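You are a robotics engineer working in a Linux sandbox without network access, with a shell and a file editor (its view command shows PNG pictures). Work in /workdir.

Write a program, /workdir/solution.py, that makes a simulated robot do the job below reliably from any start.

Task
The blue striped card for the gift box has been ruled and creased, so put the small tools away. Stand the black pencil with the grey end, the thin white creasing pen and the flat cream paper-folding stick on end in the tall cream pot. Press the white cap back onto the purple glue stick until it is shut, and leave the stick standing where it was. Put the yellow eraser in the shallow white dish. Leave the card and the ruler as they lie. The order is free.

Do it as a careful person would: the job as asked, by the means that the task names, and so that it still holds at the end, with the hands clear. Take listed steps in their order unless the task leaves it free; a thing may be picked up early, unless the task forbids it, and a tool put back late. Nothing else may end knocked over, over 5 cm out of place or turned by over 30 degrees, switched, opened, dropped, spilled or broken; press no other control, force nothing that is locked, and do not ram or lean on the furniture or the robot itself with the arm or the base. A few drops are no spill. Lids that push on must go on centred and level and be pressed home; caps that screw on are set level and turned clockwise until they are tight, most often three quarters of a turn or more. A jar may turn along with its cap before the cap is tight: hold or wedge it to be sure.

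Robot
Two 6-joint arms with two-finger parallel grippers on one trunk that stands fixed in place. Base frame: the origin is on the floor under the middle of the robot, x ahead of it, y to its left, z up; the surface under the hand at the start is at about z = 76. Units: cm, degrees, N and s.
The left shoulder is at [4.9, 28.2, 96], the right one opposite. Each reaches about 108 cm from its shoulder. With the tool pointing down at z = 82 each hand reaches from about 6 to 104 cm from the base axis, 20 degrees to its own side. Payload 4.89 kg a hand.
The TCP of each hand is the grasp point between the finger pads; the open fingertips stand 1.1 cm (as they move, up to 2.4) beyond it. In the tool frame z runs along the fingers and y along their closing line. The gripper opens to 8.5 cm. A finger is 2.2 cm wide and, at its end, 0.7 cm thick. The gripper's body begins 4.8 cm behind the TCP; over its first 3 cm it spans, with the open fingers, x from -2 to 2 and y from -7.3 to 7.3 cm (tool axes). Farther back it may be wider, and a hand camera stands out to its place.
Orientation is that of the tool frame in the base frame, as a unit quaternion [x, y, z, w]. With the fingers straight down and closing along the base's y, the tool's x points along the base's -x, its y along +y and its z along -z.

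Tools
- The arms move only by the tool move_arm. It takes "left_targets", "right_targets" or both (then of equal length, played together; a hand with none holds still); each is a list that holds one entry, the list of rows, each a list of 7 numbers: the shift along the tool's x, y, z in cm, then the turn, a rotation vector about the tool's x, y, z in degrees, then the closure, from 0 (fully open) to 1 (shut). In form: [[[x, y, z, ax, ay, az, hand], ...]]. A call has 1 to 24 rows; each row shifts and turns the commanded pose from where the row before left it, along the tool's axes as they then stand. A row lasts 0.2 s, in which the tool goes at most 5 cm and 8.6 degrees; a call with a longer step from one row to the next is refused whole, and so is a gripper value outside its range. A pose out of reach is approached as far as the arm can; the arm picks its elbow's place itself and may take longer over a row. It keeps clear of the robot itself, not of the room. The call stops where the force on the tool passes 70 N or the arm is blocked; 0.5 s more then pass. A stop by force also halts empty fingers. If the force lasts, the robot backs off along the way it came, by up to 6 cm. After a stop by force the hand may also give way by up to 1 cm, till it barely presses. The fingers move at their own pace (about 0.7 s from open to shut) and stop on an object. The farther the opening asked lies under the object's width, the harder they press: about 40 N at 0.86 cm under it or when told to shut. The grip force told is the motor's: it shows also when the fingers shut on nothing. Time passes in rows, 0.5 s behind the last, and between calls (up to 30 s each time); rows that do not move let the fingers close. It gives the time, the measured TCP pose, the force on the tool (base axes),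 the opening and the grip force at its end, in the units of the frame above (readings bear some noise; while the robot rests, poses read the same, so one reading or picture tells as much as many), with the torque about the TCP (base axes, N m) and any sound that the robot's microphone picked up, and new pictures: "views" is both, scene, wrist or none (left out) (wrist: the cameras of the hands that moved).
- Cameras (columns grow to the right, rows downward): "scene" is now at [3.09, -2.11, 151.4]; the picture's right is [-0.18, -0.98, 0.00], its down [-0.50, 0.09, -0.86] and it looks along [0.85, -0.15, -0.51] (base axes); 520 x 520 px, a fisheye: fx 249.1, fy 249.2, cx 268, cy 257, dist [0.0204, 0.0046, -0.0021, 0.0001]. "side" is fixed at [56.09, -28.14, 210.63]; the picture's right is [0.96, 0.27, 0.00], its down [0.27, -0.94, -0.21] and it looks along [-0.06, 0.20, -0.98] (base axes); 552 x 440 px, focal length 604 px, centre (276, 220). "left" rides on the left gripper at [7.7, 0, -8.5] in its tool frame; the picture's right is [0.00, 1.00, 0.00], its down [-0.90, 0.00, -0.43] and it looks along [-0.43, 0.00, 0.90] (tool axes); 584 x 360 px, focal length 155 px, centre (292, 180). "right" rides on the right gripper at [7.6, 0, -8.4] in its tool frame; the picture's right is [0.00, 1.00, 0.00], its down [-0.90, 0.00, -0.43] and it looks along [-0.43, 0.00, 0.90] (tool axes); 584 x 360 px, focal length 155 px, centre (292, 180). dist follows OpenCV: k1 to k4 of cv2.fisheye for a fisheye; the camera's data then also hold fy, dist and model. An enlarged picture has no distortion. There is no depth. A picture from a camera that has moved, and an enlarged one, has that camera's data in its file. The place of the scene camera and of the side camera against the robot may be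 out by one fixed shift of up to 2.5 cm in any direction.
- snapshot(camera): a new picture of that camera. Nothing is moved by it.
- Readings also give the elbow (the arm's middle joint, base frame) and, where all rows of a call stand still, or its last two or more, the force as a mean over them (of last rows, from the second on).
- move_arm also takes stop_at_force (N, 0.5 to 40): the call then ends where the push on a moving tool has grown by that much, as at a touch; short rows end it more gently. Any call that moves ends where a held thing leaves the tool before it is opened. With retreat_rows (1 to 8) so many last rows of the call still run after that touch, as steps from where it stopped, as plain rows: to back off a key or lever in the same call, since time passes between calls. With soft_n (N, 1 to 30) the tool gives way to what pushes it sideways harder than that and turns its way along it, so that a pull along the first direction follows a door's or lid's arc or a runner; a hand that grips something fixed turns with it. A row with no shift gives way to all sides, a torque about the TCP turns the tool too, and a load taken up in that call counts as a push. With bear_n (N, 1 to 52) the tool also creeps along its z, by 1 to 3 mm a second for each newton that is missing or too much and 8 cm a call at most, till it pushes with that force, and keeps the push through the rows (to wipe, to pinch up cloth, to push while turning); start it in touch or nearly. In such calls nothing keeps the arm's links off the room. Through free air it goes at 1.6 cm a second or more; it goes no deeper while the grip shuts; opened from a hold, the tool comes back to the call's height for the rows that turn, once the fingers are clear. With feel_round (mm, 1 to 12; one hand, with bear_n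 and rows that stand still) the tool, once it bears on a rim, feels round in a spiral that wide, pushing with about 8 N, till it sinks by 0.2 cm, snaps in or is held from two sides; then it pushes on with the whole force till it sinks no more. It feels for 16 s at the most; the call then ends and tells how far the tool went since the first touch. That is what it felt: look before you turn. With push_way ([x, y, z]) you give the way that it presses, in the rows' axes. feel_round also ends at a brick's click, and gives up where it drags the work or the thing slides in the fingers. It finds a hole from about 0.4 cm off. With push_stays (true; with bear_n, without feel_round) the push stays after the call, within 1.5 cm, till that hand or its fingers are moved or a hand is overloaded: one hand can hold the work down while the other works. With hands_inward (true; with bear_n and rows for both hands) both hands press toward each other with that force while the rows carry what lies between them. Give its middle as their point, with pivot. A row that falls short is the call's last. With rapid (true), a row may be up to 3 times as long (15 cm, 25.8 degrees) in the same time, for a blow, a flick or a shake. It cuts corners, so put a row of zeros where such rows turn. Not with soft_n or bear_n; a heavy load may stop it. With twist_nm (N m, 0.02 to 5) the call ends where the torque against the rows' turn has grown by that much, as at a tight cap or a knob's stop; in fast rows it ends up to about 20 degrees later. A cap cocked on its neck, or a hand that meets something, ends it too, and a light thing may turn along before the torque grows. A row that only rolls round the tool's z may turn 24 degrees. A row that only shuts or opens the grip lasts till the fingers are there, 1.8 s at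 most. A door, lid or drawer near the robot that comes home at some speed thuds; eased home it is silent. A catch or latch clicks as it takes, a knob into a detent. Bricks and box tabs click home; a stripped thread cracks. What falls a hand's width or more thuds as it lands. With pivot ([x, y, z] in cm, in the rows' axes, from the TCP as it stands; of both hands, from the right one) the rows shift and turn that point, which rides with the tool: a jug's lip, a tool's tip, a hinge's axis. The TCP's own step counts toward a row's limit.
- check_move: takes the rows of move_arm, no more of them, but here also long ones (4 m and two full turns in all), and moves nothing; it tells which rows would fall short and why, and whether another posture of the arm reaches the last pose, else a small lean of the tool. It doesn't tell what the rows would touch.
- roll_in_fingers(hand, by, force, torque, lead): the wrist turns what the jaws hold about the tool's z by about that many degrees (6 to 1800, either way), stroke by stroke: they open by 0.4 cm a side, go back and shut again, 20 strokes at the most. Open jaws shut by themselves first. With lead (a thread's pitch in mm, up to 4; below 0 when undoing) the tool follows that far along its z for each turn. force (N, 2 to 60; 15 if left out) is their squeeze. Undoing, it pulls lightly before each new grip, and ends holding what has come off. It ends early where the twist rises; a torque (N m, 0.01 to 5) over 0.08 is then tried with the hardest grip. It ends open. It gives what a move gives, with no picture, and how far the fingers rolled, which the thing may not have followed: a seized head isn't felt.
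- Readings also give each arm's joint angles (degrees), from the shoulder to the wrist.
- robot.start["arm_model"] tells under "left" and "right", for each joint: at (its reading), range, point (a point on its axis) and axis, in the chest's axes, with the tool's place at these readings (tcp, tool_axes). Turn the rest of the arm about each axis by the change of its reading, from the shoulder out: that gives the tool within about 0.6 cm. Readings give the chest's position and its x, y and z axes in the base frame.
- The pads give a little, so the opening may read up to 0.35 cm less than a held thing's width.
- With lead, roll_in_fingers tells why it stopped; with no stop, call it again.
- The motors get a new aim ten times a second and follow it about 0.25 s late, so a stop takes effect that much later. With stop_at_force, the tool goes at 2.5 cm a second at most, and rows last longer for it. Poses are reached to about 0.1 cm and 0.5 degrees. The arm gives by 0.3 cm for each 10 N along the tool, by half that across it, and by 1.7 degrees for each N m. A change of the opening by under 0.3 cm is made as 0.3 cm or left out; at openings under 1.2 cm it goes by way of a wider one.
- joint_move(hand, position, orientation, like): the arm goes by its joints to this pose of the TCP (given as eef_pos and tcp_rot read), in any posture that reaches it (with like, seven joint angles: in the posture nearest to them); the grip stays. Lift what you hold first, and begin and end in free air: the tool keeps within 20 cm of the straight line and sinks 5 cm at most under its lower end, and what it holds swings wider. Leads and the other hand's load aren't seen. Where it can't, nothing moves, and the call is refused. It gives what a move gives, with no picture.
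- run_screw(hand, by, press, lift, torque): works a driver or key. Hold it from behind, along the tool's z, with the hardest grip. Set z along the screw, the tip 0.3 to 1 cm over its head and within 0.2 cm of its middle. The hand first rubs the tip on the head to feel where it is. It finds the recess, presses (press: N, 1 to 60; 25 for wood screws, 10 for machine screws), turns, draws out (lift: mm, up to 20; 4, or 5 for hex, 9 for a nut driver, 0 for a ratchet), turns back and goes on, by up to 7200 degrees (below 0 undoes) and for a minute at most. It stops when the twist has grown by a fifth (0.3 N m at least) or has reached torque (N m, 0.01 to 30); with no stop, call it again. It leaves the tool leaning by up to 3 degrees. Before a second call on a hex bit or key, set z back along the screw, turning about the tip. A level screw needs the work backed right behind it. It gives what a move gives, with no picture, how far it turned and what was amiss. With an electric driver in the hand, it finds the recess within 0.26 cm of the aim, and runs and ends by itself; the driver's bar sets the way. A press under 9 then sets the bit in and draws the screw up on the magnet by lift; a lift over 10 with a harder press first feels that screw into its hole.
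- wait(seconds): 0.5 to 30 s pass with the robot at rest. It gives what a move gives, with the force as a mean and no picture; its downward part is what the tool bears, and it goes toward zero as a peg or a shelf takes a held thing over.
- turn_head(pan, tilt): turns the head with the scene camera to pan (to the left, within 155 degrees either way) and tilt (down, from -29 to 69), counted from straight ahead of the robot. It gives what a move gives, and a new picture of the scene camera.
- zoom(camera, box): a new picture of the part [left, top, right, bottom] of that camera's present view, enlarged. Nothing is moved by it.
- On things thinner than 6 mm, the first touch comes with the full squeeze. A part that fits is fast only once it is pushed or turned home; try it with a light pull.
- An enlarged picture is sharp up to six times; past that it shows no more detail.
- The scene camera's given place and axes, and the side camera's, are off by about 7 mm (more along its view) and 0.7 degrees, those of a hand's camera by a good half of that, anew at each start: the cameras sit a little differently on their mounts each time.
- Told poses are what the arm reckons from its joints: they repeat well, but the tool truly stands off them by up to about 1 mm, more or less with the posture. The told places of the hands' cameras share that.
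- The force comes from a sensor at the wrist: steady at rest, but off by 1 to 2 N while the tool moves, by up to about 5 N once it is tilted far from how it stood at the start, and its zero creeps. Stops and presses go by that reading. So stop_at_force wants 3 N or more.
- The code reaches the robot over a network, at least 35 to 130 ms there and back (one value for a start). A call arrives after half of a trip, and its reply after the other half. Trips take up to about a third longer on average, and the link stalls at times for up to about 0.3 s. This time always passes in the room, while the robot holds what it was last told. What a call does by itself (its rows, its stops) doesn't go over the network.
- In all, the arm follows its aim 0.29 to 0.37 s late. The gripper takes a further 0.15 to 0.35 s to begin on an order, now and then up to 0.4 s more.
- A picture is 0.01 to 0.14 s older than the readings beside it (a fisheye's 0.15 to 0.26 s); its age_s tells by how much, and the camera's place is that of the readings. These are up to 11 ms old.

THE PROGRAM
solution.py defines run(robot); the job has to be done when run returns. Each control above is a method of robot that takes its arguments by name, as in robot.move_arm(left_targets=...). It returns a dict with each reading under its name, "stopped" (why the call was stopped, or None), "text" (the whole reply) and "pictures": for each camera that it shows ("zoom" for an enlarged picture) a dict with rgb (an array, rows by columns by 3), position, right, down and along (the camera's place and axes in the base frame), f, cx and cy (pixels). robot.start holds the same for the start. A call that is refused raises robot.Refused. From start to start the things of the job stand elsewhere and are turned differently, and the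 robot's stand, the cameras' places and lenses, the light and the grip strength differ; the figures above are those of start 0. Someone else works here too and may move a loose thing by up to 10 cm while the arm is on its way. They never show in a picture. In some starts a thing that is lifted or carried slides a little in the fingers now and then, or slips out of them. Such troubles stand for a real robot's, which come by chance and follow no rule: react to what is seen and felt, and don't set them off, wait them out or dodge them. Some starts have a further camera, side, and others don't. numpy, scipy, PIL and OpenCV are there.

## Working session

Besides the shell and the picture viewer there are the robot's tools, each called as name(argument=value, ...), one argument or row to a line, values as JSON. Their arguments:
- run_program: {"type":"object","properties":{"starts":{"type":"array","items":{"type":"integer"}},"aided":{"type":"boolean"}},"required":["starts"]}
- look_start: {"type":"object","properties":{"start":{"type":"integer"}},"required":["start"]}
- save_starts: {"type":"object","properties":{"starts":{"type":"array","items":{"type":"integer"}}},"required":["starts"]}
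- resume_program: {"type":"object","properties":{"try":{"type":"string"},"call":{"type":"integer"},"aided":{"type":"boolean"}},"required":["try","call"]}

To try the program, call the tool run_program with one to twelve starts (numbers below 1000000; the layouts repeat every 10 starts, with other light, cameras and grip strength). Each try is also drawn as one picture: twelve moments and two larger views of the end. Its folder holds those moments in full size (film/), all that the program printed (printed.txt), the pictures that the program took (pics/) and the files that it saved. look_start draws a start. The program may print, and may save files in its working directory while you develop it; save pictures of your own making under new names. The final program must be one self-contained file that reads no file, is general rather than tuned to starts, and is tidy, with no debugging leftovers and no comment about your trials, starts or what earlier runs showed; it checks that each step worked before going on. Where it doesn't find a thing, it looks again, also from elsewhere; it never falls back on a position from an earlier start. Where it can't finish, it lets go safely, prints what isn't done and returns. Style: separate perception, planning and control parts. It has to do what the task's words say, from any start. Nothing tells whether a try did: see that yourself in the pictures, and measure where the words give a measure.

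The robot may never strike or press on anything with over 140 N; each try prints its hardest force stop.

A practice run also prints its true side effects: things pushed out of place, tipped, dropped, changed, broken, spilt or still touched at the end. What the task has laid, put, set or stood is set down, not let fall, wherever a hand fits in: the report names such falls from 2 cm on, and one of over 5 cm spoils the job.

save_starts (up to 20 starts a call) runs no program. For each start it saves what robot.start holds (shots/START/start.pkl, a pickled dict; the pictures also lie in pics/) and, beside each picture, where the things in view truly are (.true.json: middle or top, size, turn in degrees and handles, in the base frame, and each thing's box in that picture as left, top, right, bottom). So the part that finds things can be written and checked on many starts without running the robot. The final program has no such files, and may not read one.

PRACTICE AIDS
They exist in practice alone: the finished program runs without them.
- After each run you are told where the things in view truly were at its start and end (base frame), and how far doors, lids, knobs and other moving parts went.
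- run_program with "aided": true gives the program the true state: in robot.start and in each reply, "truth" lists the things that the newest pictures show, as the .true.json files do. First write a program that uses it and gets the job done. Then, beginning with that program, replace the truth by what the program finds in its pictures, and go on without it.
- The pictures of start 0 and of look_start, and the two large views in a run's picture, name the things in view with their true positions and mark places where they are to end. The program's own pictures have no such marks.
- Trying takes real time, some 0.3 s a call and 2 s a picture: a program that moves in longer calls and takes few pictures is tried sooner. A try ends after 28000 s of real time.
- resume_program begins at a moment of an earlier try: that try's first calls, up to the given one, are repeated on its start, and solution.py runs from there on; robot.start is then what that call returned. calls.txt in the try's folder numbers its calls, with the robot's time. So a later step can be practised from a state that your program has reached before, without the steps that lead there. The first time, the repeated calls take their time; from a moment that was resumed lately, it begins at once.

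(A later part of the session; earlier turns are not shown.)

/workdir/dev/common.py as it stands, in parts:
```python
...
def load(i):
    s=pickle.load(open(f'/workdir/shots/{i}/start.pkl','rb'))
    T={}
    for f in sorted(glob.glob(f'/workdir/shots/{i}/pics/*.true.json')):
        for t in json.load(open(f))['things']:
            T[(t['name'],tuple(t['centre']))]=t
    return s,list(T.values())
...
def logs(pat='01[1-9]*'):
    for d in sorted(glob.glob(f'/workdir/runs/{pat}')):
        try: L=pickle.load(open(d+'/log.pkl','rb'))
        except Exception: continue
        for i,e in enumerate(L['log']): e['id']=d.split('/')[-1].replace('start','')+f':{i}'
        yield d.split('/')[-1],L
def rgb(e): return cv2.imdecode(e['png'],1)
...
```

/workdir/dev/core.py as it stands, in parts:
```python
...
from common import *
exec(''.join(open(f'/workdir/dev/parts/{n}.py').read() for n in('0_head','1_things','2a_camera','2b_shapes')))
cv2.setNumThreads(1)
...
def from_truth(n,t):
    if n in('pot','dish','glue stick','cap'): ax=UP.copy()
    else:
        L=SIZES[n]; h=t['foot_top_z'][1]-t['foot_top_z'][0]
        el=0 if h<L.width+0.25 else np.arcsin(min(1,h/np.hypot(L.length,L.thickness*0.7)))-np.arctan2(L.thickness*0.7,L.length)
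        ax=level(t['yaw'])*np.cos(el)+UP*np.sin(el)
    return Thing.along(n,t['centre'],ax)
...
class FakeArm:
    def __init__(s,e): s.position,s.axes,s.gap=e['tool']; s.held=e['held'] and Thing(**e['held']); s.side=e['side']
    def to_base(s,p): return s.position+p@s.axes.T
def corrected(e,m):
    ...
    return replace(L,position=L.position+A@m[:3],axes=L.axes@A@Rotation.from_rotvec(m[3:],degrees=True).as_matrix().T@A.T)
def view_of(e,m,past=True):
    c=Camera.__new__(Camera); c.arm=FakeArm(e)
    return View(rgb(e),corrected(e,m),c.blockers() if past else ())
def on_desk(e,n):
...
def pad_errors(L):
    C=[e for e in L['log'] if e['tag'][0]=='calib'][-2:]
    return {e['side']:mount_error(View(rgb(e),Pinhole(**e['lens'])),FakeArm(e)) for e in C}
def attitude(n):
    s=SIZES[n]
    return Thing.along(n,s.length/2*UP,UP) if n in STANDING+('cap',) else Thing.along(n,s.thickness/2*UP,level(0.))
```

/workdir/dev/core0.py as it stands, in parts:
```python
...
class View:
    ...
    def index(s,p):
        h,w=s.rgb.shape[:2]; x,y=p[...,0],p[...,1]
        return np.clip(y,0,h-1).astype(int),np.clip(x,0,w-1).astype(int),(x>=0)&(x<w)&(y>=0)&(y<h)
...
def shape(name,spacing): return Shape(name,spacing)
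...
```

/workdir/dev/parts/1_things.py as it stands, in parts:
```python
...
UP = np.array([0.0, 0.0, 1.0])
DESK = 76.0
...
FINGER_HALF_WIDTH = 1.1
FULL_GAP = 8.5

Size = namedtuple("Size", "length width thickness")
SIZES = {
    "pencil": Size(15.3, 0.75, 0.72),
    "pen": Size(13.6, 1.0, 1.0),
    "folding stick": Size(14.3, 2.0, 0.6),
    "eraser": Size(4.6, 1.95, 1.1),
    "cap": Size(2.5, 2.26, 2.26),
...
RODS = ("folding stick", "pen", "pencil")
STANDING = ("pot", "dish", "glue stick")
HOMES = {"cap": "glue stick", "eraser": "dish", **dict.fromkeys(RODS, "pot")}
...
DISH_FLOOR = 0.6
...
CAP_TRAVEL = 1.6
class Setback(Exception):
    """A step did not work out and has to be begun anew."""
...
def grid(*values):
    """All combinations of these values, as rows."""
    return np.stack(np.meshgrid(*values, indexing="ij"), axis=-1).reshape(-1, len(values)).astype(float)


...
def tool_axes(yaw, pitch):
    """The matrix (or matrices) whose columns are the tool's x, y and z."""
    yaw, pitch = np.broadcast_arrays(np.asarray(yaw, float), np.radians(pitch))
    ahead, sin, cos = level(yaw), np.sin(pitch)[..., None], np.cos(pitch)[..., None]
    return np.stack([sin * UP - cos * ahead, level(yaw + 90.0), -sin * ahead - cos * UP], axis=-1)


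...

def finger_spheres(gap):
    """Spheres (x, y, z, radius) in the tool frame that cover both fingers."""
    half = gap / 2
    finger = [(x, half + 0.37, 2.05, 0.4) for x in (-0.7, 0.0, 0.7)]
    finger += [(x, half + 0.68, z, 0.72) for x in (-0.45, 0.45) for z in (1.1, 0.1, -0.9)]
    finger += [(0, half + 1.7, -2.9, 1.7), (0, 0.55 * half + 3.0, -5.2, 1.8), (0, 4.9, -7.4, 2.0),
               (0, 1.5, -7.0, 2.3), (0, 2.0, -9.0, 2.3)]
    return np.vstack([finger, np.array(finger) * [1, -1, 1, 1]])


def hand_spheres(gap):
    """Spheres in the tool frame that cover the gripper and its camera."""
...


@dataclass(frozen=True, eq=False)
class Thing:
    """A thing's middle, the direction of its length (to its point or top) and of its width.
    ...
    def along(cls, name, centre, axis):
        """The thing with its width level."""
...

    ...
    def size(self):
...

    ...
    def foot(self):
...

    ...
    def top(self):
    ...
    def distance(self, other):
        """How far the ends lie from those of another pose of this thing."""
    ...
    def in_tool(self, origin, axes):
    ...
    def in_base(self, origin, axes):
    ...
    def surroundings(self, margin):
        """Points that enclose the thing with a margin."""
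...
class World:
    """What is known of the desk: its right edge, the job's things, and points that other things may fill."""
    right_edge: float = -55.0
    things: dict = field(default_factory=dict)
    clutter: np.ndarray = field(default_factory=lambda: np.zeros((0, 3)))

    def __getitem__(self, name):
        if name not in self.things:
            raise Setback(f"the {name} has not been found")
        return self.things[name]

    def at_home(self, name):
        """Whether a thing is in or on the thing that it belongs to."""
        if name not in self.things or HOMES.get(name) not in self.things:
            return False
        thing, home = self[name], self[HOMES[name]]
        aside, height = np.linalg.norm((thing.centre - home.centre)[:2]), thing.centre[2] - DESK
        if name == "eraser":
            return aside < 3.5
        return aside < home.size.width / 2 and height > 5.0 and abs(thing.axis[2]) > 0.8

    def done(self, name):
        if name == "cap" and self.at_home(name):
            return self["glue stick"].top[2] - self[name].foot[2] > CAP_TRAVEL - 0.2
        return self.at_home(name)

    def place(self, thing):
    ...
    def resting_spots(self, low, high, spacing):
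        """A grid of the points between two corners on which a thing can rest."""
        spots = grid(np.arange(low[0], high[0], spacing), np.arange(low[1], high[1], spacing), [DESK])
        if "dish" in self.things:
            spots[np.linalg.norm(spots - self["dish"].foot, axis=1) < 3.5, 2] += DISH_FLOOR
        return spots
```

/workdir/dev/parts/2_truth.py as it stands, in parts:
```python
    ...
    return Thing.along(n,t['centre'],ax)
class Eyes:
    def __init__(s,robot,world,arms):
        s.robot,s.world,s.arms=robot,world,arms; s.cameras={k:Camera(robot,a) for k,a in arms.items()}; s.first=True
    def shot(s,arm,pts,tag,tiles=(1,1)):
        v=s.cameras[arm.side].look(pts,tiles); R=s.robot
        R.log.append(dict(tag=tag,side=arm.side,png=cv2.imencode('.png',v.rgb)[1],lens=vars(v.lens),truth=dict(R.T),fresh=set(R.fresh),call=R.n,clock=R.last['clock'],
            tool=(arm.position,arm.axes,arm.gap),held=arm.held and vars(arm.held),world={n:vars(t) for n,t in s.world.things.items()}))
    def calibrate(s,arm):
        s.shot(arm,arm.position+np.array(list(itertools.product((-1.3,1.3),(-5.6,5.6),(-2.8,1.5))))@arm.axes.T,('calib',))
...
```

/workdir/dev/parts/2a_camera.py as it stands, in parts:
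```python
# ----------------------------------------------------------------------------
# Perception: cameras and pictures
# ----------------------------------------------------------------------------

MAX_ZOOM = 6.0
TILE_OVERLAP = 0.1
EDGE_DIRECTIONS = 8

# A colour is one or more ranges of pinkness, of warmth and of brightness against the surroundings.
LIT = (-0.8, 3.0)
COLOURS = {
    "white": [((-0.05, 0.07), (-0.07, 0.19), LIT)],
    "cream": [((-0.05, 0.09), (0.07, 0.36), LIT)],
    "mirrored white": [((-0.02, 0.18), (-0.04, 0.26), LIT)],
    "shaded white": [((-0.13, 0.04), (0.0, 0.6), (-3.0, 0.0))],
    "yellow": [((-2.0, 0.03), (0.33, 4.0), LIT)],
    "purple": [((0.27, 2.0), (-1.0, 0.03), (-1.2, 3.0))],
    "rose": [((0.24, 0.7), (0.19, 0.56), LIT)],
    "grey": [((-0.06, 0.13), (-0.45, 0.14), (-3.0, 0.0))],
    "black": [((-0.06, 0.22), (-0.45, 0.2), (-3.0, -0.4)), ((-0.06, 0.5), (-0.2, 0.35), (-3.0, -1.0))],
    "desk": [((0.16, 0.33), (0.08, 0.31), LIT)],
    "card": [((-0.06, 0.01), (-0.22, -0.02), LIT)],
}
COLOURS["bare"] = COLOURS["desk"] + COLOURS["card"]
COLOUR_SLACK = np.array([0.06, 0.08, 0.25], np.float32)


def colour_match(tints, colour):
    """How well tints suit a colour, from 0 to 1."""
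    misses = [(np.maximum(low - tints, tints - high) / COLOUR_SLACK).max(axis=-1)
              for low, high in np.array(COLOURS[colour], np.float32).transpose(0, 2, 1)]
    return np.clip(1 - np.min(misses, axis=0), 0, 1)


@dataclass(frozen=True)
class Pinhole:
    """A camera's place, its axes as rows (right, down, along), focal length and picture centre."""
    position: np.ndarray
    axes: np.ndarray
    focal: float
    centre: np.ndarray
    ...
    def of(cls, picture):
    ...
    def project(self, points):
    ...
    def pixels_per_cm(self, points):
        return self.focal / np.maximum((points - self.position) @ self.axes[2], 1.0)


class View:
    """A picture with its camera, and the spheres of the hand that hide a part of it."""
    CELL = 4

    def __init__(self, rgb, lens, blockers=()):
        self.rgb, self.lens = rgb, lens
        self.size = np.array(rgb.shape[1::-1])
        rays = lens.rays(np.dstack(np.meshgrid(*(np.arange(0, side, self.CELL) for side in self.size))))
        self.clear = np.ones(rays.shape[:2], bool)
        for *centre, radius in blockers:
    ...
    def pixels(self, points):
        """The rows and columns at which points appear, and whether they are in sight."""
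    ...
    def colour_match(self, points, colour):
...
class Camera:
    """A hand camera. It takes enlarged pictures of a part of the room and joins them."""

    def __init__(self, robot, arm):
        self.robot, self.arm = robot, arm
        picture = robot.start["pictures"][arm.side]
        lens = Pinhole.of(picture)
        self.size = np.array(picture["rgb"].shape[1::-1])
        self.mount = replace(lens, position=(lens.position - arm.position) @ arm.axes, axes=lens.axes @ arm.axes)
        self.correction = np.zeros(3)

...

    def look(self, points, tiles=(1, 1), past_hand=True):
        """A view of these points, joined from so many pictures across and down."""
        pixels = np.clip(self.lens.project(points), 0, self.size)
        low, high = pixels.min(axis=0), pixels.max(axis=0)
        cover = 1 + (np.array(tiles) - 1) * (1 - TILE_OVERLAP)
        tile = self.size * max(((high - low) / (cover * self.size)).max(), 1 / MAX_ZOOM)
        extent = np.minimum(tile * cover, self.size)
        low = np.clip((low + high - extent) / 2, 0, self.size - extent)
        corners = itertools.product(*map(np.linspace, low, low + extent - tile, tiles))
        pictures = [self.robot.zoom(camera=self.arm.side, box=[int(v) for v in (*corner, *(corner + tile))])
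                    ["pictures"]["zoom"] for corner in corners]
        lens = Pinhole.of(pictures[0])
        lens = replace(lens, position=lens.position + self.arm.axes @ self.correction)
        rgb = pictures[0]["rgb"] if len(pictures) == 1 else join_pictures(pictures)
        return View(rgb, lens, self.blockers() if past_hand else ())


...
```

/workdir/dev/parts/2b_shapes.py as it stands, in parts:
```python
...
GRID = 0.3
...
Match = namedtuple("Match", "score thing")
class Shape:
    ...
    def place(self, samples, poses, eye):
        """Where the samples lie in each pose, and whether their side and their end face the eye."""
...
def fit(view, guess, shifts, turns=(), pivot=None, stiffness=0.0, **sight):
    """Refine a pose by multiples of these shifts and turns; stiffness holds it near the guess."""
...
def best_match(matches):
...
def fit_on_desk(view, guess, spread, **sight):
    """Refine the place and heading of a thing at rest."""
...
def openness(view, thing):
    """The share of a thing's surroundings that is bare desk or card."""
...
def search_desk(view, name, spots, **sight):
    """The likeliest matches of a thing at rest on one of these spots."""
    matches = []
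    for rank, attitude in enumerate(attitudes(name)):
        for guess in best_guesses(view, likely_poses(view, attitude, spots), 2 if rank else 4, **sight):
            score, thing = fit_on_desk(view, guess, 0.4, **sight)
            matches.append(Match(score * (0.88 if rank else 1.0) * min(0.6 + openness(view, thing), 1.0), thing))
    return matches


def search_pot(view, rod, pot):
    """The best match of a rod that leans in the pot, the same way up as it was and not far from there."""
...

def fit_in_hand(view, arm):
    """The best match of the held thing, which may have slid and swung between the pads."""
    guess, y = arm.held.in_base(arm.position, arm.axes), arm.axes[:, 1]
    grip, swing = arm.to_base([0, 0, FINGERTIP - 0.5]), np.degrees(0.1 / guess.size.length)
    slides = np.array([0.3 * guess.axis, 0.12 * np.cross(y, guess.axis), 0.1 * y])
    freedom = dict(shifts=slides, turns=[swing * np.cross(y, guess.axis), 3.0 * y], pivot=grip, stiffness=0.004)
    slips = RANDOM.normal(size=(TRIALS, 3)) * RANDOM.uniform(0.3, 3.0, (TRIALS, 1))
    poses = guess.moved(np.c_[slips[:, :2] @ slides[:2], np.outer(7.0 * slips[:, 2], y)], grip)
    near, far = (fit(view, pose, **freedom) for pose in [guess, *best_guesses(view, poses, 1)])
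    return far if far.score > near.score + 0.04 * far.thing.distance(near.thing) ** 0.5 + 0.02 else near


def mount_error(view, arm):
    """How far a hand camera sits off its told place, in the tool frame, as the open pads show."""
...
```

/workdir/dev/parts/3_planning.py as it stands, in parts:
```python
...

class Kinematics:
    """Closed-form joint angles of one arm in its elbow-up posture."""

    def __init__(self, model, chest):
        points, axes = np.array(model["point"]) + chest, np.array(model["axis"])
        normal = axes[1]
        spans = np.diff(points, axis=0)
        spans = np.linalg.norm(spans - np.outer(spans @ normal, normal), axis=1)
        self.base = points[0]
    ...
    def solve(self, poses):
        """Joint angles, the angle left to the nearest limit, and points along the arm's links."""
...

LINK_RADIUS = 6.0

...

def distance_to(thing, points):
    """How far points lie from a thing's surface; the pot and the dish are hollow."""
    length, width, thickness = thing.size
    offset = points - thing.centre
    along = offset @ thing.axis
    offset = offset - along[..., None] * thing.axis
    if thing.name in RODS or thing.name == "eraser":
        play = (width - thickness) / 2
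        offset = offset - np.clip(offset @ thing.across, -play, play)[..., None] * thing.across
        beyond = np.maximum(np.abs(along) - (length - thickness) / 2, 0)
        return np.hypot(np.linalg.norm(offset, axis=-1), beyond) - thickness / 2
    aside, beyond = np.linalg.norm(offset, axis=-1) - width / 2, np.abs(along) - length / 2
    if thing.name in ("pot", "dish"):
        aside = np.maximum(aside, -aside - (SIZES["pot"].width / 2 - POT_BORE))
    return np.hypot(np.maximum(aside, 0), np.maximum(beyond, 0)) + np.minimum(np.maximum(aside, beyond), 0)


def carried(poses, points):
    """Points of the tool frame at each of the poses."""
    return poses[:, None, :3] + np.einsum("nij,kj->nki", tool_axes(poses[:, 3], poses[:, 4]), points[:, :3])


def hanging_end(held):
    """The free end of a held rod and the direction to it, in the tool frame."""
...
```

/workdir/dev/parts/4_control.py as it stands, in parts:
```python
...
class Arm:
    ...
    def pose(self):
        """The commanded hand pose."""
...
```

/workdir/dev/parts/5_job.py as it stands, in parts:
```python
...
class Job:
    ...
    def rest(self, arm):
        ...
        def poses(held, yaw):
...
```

```bash
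cd /workdir/dev; git init -q . 2>/dev/null; rm -f parts/2_truth.py; python - <<'E'
p=open('parts/3_planning.py').read()
kin=p[p.index('class Kinematics'):p.index('LINK_RADIUS = 6.0')]
dist=p[p.index('def distance_to'):p.index('def carried')]
s=open('parts/1_things.py').read()
s=s.replace("FULL_GAP = 8.5\n","FULL_GAP = 8.5\nLINK_RADIUS = 6.0\nFAR_CORNER = np.array([104.0, 60.0])\n")
kin=kin.rstrip()+'''

    def spheres(self, pose, margin):
        """Spheres round the hand and the arm in one pose."""
        hand, links = hand_spheres(FULL_GAP / 2), self.solve(pose[None])[2][0]
        return np.vstack([np.c_[carried(pose[None], hand)[0], hand[:, 3] + margin],
                          np.c_[links, np.full(len(links), LINK_RADIUS + margin)]])


'''
s=s.replace('@dataclass(frozen=True, eq=False)\nclass Thing',kin+'@dataclass(frozen=True, eq=False)\nclass Thing')
s=s.replace('def finger_spheres','''def carried(poses, points):
    """Points of the tool frame at each of the poses."""
    return poses[:, None, :3] + np.einsum("nij,kj->nki", tool_axes(poses[:, 3], poses[:, 4]), points[:, :3])


def finger_spheres''',1)
s=s.replace('''its right edge, the job's things''','''its near right corner, the job's things''').replace("    right_edge: float = -55.0\n","    corner: np.ndarray = field(default_factory=lambda: FAR_CORNER * [0, -1])\n")
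s=s.replace('''        spots = grid(np.arange(low[0], high[0], spacing), np.arange(low[1], high[1], spacing), [DESK])
''','''        low, high = np.maximum(low[:2], self.corner + 1.0), np.minimum(high[:2], FAR_CORNER)
        spots = grid(np.arange(low[0], high[0], spacing), np.arange(low[1], high[1], spacing), [DESK])
''')
s=s.replace('''    def done(self, name):
        if name == "cap" and self.at_home(name):
            return self["glue stick"].top[2] - self[name].foot[2] > CAP_TRAVEL - 0.2
        return self.at_home(name)
''','''    def cap_depth(self):
        """How far the cap has gone down over the glue stick."""
        return self["glue stick"].top[2] - self["cap"].foot[2] if self.at_home("cap") else 0.0

    def done(self, name):
        return self.cap_depth() > CAP_TRAVEL - 0.25 if name == "cap" else self.at_home(name)
''')
open('parts/1_things.py','w').write(s)

s=open('parts/2a_camera.py').read()
s=s.replace('''        return self.focal / np.maximum((points - self.position) @ self.axes[2], 1.0)
''','''        return self.focal / np.maximum((points - self.position) @ self.axes[2], 1.0)

    def doubt(self, point):
        """How far off a thing on the desk may seem from here."""
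        offset = self.position - point
        return 0.15 + 0.014 * (offset @ offset) / max(offset[2], 3.0)
''')
a=s.index('    def __init__(self, robot, arm):'); b=s.index('    def look(self')
s=s[:a]+'''    def __init__(self, robot, arm, other_arm):
        self.robot, self.arm, self.other_arm = robot, arm, other_arm
        picture = robot.start["pictures"][arm.side]
        lens = Pinhole.of(picture)
        self.size = np.array(picture["rgb"].shape[1::-1])
        self.mount = replace(lens, position=(lens.position - arm.position) @ arm.axes, axes=lens.axes @ arm.axes)
        self.correction = np.zeros(3)

    @property
    def lens(self):
        return replace(self.mount, position=self.arm.to_base(self.mount.position),
                       axes=self.mount.axes @ self.arm.axes.T)

    def faces(self, point):
        pixel = self.lens.project(point)
        return bool(np.all((pixel > 0) & (pixel < self.size)))

    def blockers(self):
        """Spheres round the fingers, their load and the other arm."""
        spheres = finger_spheres(self.arm.gap)
        if self.arm.held is not None:
            spheres = np.vstack([spheres, self.arm.held.spheres()])
        return np.vstack([np.c_[self.arm.to_base(spheres[:, :3]), spheres[:, 3]],
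                          self.other_arm.kinematics.spheres(self.other_arm.pose, 0.5)])

'''+s[b:]
s=s.replace("and the spheres of the hand that hide","and the spheres of the robot that hide")
open('parts/2a_camera.py','w').write(s)

s=open('parts/2b_shapes.py').read()
s=s.replace('''            matches.append(Match(score * (0.88 if rank else 1.0) * min(0.6 + openness(view, thing), 1.0), thing))
''','''            in_dish = thing.centre[2] > DESK + attitude.centre[2] + DISH_FLOOR / 2
            score *= (0.88 if rank else 1.0) * min(0.6 + in_dish + openness(view, thing), 1.0)
            matches.append(Match(score, thing))
''')
s=s.replace("near.score + 0.04 * far.thing.distance(near.thing) ** 0.5 + 0.02 else near","near.score + 0.02 + 0.05 * min(far.thing.distance(near.thing), 3.0) else near")
s=s.replace('''def fit_in_hand''','''def fit_on_stick(view, stick):
    """The best match of the cap on the glue stick, at any depth."""
    caps = [Thing.along("cap", stick.top + (SIZES["cap"].length / 2 - depth) * UP, UP)
            for depth in np.linspace(0.0, CAP_TRAVEL, 3)]
    return best_match(fit(view, cap, np.diag([0.03, 0.03, 0.5]), stiffness=0.01) for cap in caps)


def fit_in_hand''')
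open('parts/2b_shapes.py','w').write(s)

open('parts/2c_eyes.py','w').write('''# ----------------------------------------------------------------------------
# Perception: keeping track of the desk
# ----------------------------------------------------------------------------

SEEN = 0.42
SURE = 0.58
STRAY = 12.0
SURVEYED = {"left": grid((33, 102), (-30, 58), [DESK]), "right": grid((33, 102), (-58, 30), [DESK])}


def desk_corner(view):
    """Where the desk's colour begins, along x and along y."""
    steps = np.arange(20.0, 70.0, 0.5), np.arange(-85.0, -15.0, 0.5)
    match, in_sight = view.colour_match(grid(*steps, [DESK]), "desk")
    votes = ((match - 0.4) * in_sight).reshape(len(steps[0]), -1)
    inside = votes[::-1, ::-1].cumsum(axis=0).cumsum(axis=1)[::-1, ::-1]
    row, column = np.unravel_index(np.argmax(inside), inside.shape)
    return np.array([steps[0][row], steps[1][column]])


def clutter_hull(views, world):
    """Points over the desk that all views leave open to be filled by other things than the job's."""
    columns = world.resting_spots(world.corner, FAR_CORNER, 0.8)[:, None] + np.outer(np.arange(0.5, 10.0), UP)
    filled = np.ones(columns.shape[:2], bool)
    for view in views:
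        known = np.zeros(view.rgb.shape[:2], np.uint8)
        for thing in world.things.values():
            cv2.fillConvexPoly(known, cv2.convexHull(view.lens.project(thing.surroundings(0.9)).astype(np.int32)), 1)
        row, column, in_sight = view.pixels(columns)
        filled &= in_sight & (known[row, column] == 0) & (view.colour_match(columns, "bare")[0] < 0.1)
    return columns[np.logical_and.accumulate(filled, axis=1)]


class Eyes:
    """Takes pictures with the hand cameras and brings the world up to date."""

    def __init__(self, robot, world, arms):
        self.world = world
        self.cameras = {arm.side: Camera(robot, arm, other) for arm, other in itertools.permutations(arms.values())}
        self.doubts = defaultdict(float)
        self.illusions = defaultdict(list)

    def calibrate(self):
        """Find each camera's true place from its view of the open fingers."""
        for camera in self.cameras.values():
            pads = camera.arm.to_base(grid((-1.3, 1.3), (-5.6, 5.6), (-2.8, 1.5)))
            camera.correction = camera.correction + mount_error(camera.look(pads, past_hand=False), camera.arm)

    def sight(self, name):
        """Which part of a thing is open to view."""
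        capped = name == "glue stick" and self.world.at_home("cap")
        return {"exposed": lambda points: points[..., 2] < self.world["cap"].foot[2]} if capped else {}

    def note(self, thing, view):
        """Take a sighting unless it agrees with a closer one; tell by how much the known pose changes."""
        old, doubt = self.world.things.get(thing.name), view.lens.doubt(thing.centre)
        change = np.inf if old is None else old.distance(thing)
        if change < doubt + self.doubts[thing.name] and doubt > self.doubts[thing.name] + 0.25:
            return 0.0
        self.world.place(thing)
        self.doubts[thing.name] = doubt
        return change

    def survey(self):
        """Look over the whole desk with both hands at rest."""
        views = {side: camera.look(SURVEYED[side], tiles=(3, 2)) for side, camera in self.cameras.items()}
        self.world.corner = desk_corner(views["right"])
        for name in (*STANDING, *HOMES):
            found = self.search(name, views.values(), self.world.corner, FAR_CORNER)
            if not (found or name in STANDING or self.world.at_home(name)):
                self.world.things.pop(name, None)
        self.world.clutter = clutter_hull(views.values(), self.world)

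    def scan(self, arm, spot, reach):
        """Look for the missing things round a spot."""
        view = self.cameras[arm.side].look(spot + grid((-reach, reach), (-reach, reach), [0]), tiles=(2, 2))
        for name in self.world.missing():
            self.search(name, [view], spot - reach, spot + reach)

    def search(self, name, views, low, high):
        """Find a thing between two corners, best where all views agree; tell whether it is there."""
        spots, sight = self.world.resting_spots(low, high, GRID), dict(self.sight(name), least=0.8)
        needed, best = SURE + 0.05 if self.world.at_home(name) else SEEN, None
        for view in views:
            for score, thing in search_desk(view, name, spots, **sight):
                score *= 0.7 ** sum(np.linalg.norm(thing.centre - place) < 3.0 for place in self.illusions[name])
                if score > needed:
                    support = [fit_on_desk(other, thing, 0.7, **sight).score for other in views if other is not view]
                    score = (2 * score + min([score, *support])) / 3
                if score > needed:
                    needed, best = score, (thing, view)
        if best:
            self.note(*best)
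        return bool(best)

    def find_near(self, view, old, reach):
        """The best match of a thing at its known place or, if clearly so, near it."""
        sight = self.sight(old.name)
        spots = self.world.resting_spots(old.centre - reach, old.centre + reach, GRID)
        there, near = fit_on_desk(view, old, 0.5, **sight), best_match(search_desk(view, old.name, spots, **sight))
        return near if near.score > max(SURE - 0.05, there.score + 0.02) else there

    def track(self, name):
        """Follow a thing that may have been moved; tell by how much its known pose changes."""
        old, gone = self.world[name], False
        for camera in sorted(self.cameras.values(), key=lambda camera: camera.lens.doubt(old.centre)):
            if camera.faces(old.centre):
                view = camera.look(old.surroundings(STRAY))
                match = self.find_near(view, old, STRAY)
                if match.score > SEEN:
                    return self.note(match.thing, view)
                desk, in_sight = view.colour_match(old.surroundings(-old.size.width / 4), "desk")
                gone = gone or (desk * in_sight).mean() > 0.9
        if gone:
            raise Setback(f"the {name} has gone from its place")
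        return 0.0

    def measure(self, arm, name):
        """Measure a thing from close by; tell by how much its known pose changes."""
        old = self.world[name]
        view = self.cameras[arm.side].look(old.surroundings(1.5))
        match = self.find_near(view, old, 2.5)
        if match.score > (SEEN if name in STANDING else SURE - 0.05):
            self.doubts[name] = np.inf
            return self.note(match.thing, view)
        change = self.track(name)
        if change < 1.0:
            self.illusions[name].append(old.centre)
            raise Setback(f"the {name} cannot be made out from close by")
        return change

    def measure_held(self, arm):
        """Bring the held thing's pose in the hand up to date."""
        view = self.cameras[arm.side].look(arm.load.surroundings(1.5), past_hand=False)
        match = fit_in_hand(view, arm)
        if match.score > SEEN:
            arm.held = match.thing.in_tool(arm.position, arm.axes)

    def pot_contents(self, arm):
        """Look which rods stand in the pot, and how; tell their names."""
        pot, seen = self.world["pot"], []
        view = self.cameras[arm.side].look(np.vstack([pot.foot, pot.top + grid((-5, 5), (-5, 5), (0, 7))]))
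        for name in RODS:
            expected = self.world.at_home(name)
            guesses = [self.world[name]] if expected else [Thing.along(name, pot.top, way) for way in (UP, -UP)]
            match = best_match(search_pot(view, guess, pot) for guess in guesses)
            if match.score > (SEEN if expected else SURE + 0.05):
                self.world.place(match.thing)
                seen.append(name)
        return seen

    def cap_on_stick(self, arm):
        """Look whether the cap sits on the glue stick, and how deep."""
        stick = self.world["glue stick"]
        view = self.cameras[arm.side].look(stick.surroundings(2.0))
        match = fit_on_stick(view, fit_on_desk(view, stick, 0.3, exposed=below_cap).thing)
        if match.score > SURE - 0.05:
            self.world.place(match.thing)
        elif self.world.at_home("cap"):
            del self.world.things["cap"]


''')
s=open('parts/2c_eyes.py').read()
s=s.replace('''        capped = name == "glue stick" and self.world.at_home("cap")
        return {"exposed": lambda points: points[..., 2] < self.world["cap"].foot[2]} if capped else {}
''','''        return {"exposed": below_cap} if name == "glue stick" and self.world.at_home("cap") else {}
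''').replace('class Eyes:','''def below_cap(points):
    """Whether points of the glue stick stay in view when it is shut."""
    return points[..., 2] < DESK + SIZES["glue stick"].length - CAP_TRAVEL - 0.1


class Eyes:''')
open('parts/2c_eyes.py','w').write(s)
s=open('parts/1_things.py').read()
s=s.replace('''    def at_home(self''','''    def missing(self):
        return [name for name in (*STANDING, *HOMES) if name not in self.things]

    def at_home(self''')
open('parts/1_things.py','w').write(s)
s=open('parts/2b_shapes.py').read()
s=s.replace("arm.held.in_base(arm.position, arm.axes), arm.axes[:, 1]","arm.load, arm.axes[:, 1]")
open('parts/2b_shapes.py','w').write(s)
E
```

```text
(no output)
```

```bash
cd /workdir/dev; cat > t_stick.py <<'E'
from core import *
np.set_printoptions(suppress=True,linewidth=160)
low=lambda p:p[...,2]<DESK+5.78
R=[];C=[];F=[]
for run,L in logs(sys.argv[1]):
    m=pad_errors(L)
    for k,f in enumerate(L['log']):
        if f['tag']!=('measure','glue stick'): continue
        g=from_truth('glue stick',f['truth']['glue stick']); v=view_of(f,m[f['side']]); A=f['tool'][1]
        b=fit_on_desk(v,g,0.3,exposed=low); c=fit_on_stick(v,b.thing)
        if capped(f): C.append((b.score,c.score,b.thing.top[2]-c.thing.foot[2]))
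        else:
            a=fit_on_desk(v,g,0.3); R.append((a.score,b.score,*((b.thing.centre-a.thing.centre)@A)[:2],c.score))
print(np.round(R,2).T); print(np.round(C,2).T)
E
python t_stick.py '01[12]*'
```

```text
Traceback (most recent call last):
  File "/workdir/dev/t_stick.py", line 9, in <module>
    g=from_truth('glue stick',f['truth']['glue stick']); v=view_of(f,m[f['side']]); A=f['tool'][1]
                                                           ~~~~~~~^^^^^^^^^^^^^^^^
  File "/workdir/dev/core.py", line 22, in view_of
    return View(rgb(e),corrected(e,m),c.blockers() if past else ())
                                      ~~~~~~~~~~^^
  File "<string>", line 430, in blockers
AttributeError: 'Camera' object has no attribute 'other_arm'
```

```bash
cd /workdir/dev; python - <<'E'
s=open('core.py').read()
s=s.replace("'2b_shapes')","'2b_shapes','2c_eyes')")
s=s.replace("    c=Camera.__new__(Camera); c.arm=FakeArm(e)\n","""    if 'blockers' in e: return View(rgb(e),Pinhole(**e['lens']),e['blockers'])
    from types import SimpleNamespace as N
    c=Camera.__new__(Camera); c.arm=FakeArm(e); c.other_arm=N(pose=0,kinematics=N(spheres=lambda *a:np.zeros((0,4))))
""").replace("def view_of(e,m,","def view_of(e,m=None,").replace("    def to_base(s,p): return s.position+p@s.axes.T","    def to_base(s,p): return s.position+np.array(p)@s.axes.T\n    load=property(lambda s:s.held.in_base(s.position,s.axes))")
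open('core.py','w').write(s)
E
python t_stick.py '01[12]*'
```

```text
[[ 0.88  0.88  0.82  0.91  0.82  0.87  0.73  0.8   0.76  0.8 ]
 [ 0.9   0.89  0.85  0.95  0.83  0.9   0.8   0.8   0.81  0.83]
 [ 0.01  0.    0.    0.01  0.02  0.    0.   -0.    0.01  0.  ]
 [-0.01  0.01  0.    0.    0.01  0.    0.    0.01  0.    0.  ]
 [ 0.31  0.49  0.44  0.32  0.29  0.41  0.29  0.33  0.34  0.34]]
[[0.8  0.74 0.71 0.8  0.72 0.72 0.68 0.68 0.73 0.73]
 [0.82 0.8  0.74 0.83 0.81 0.81 0.76 0.82 0.8  0.77]
 [1.55 1.61 1.52 1.55 1.53 1.66 1.62 1.55 1.43 1.56]]
```

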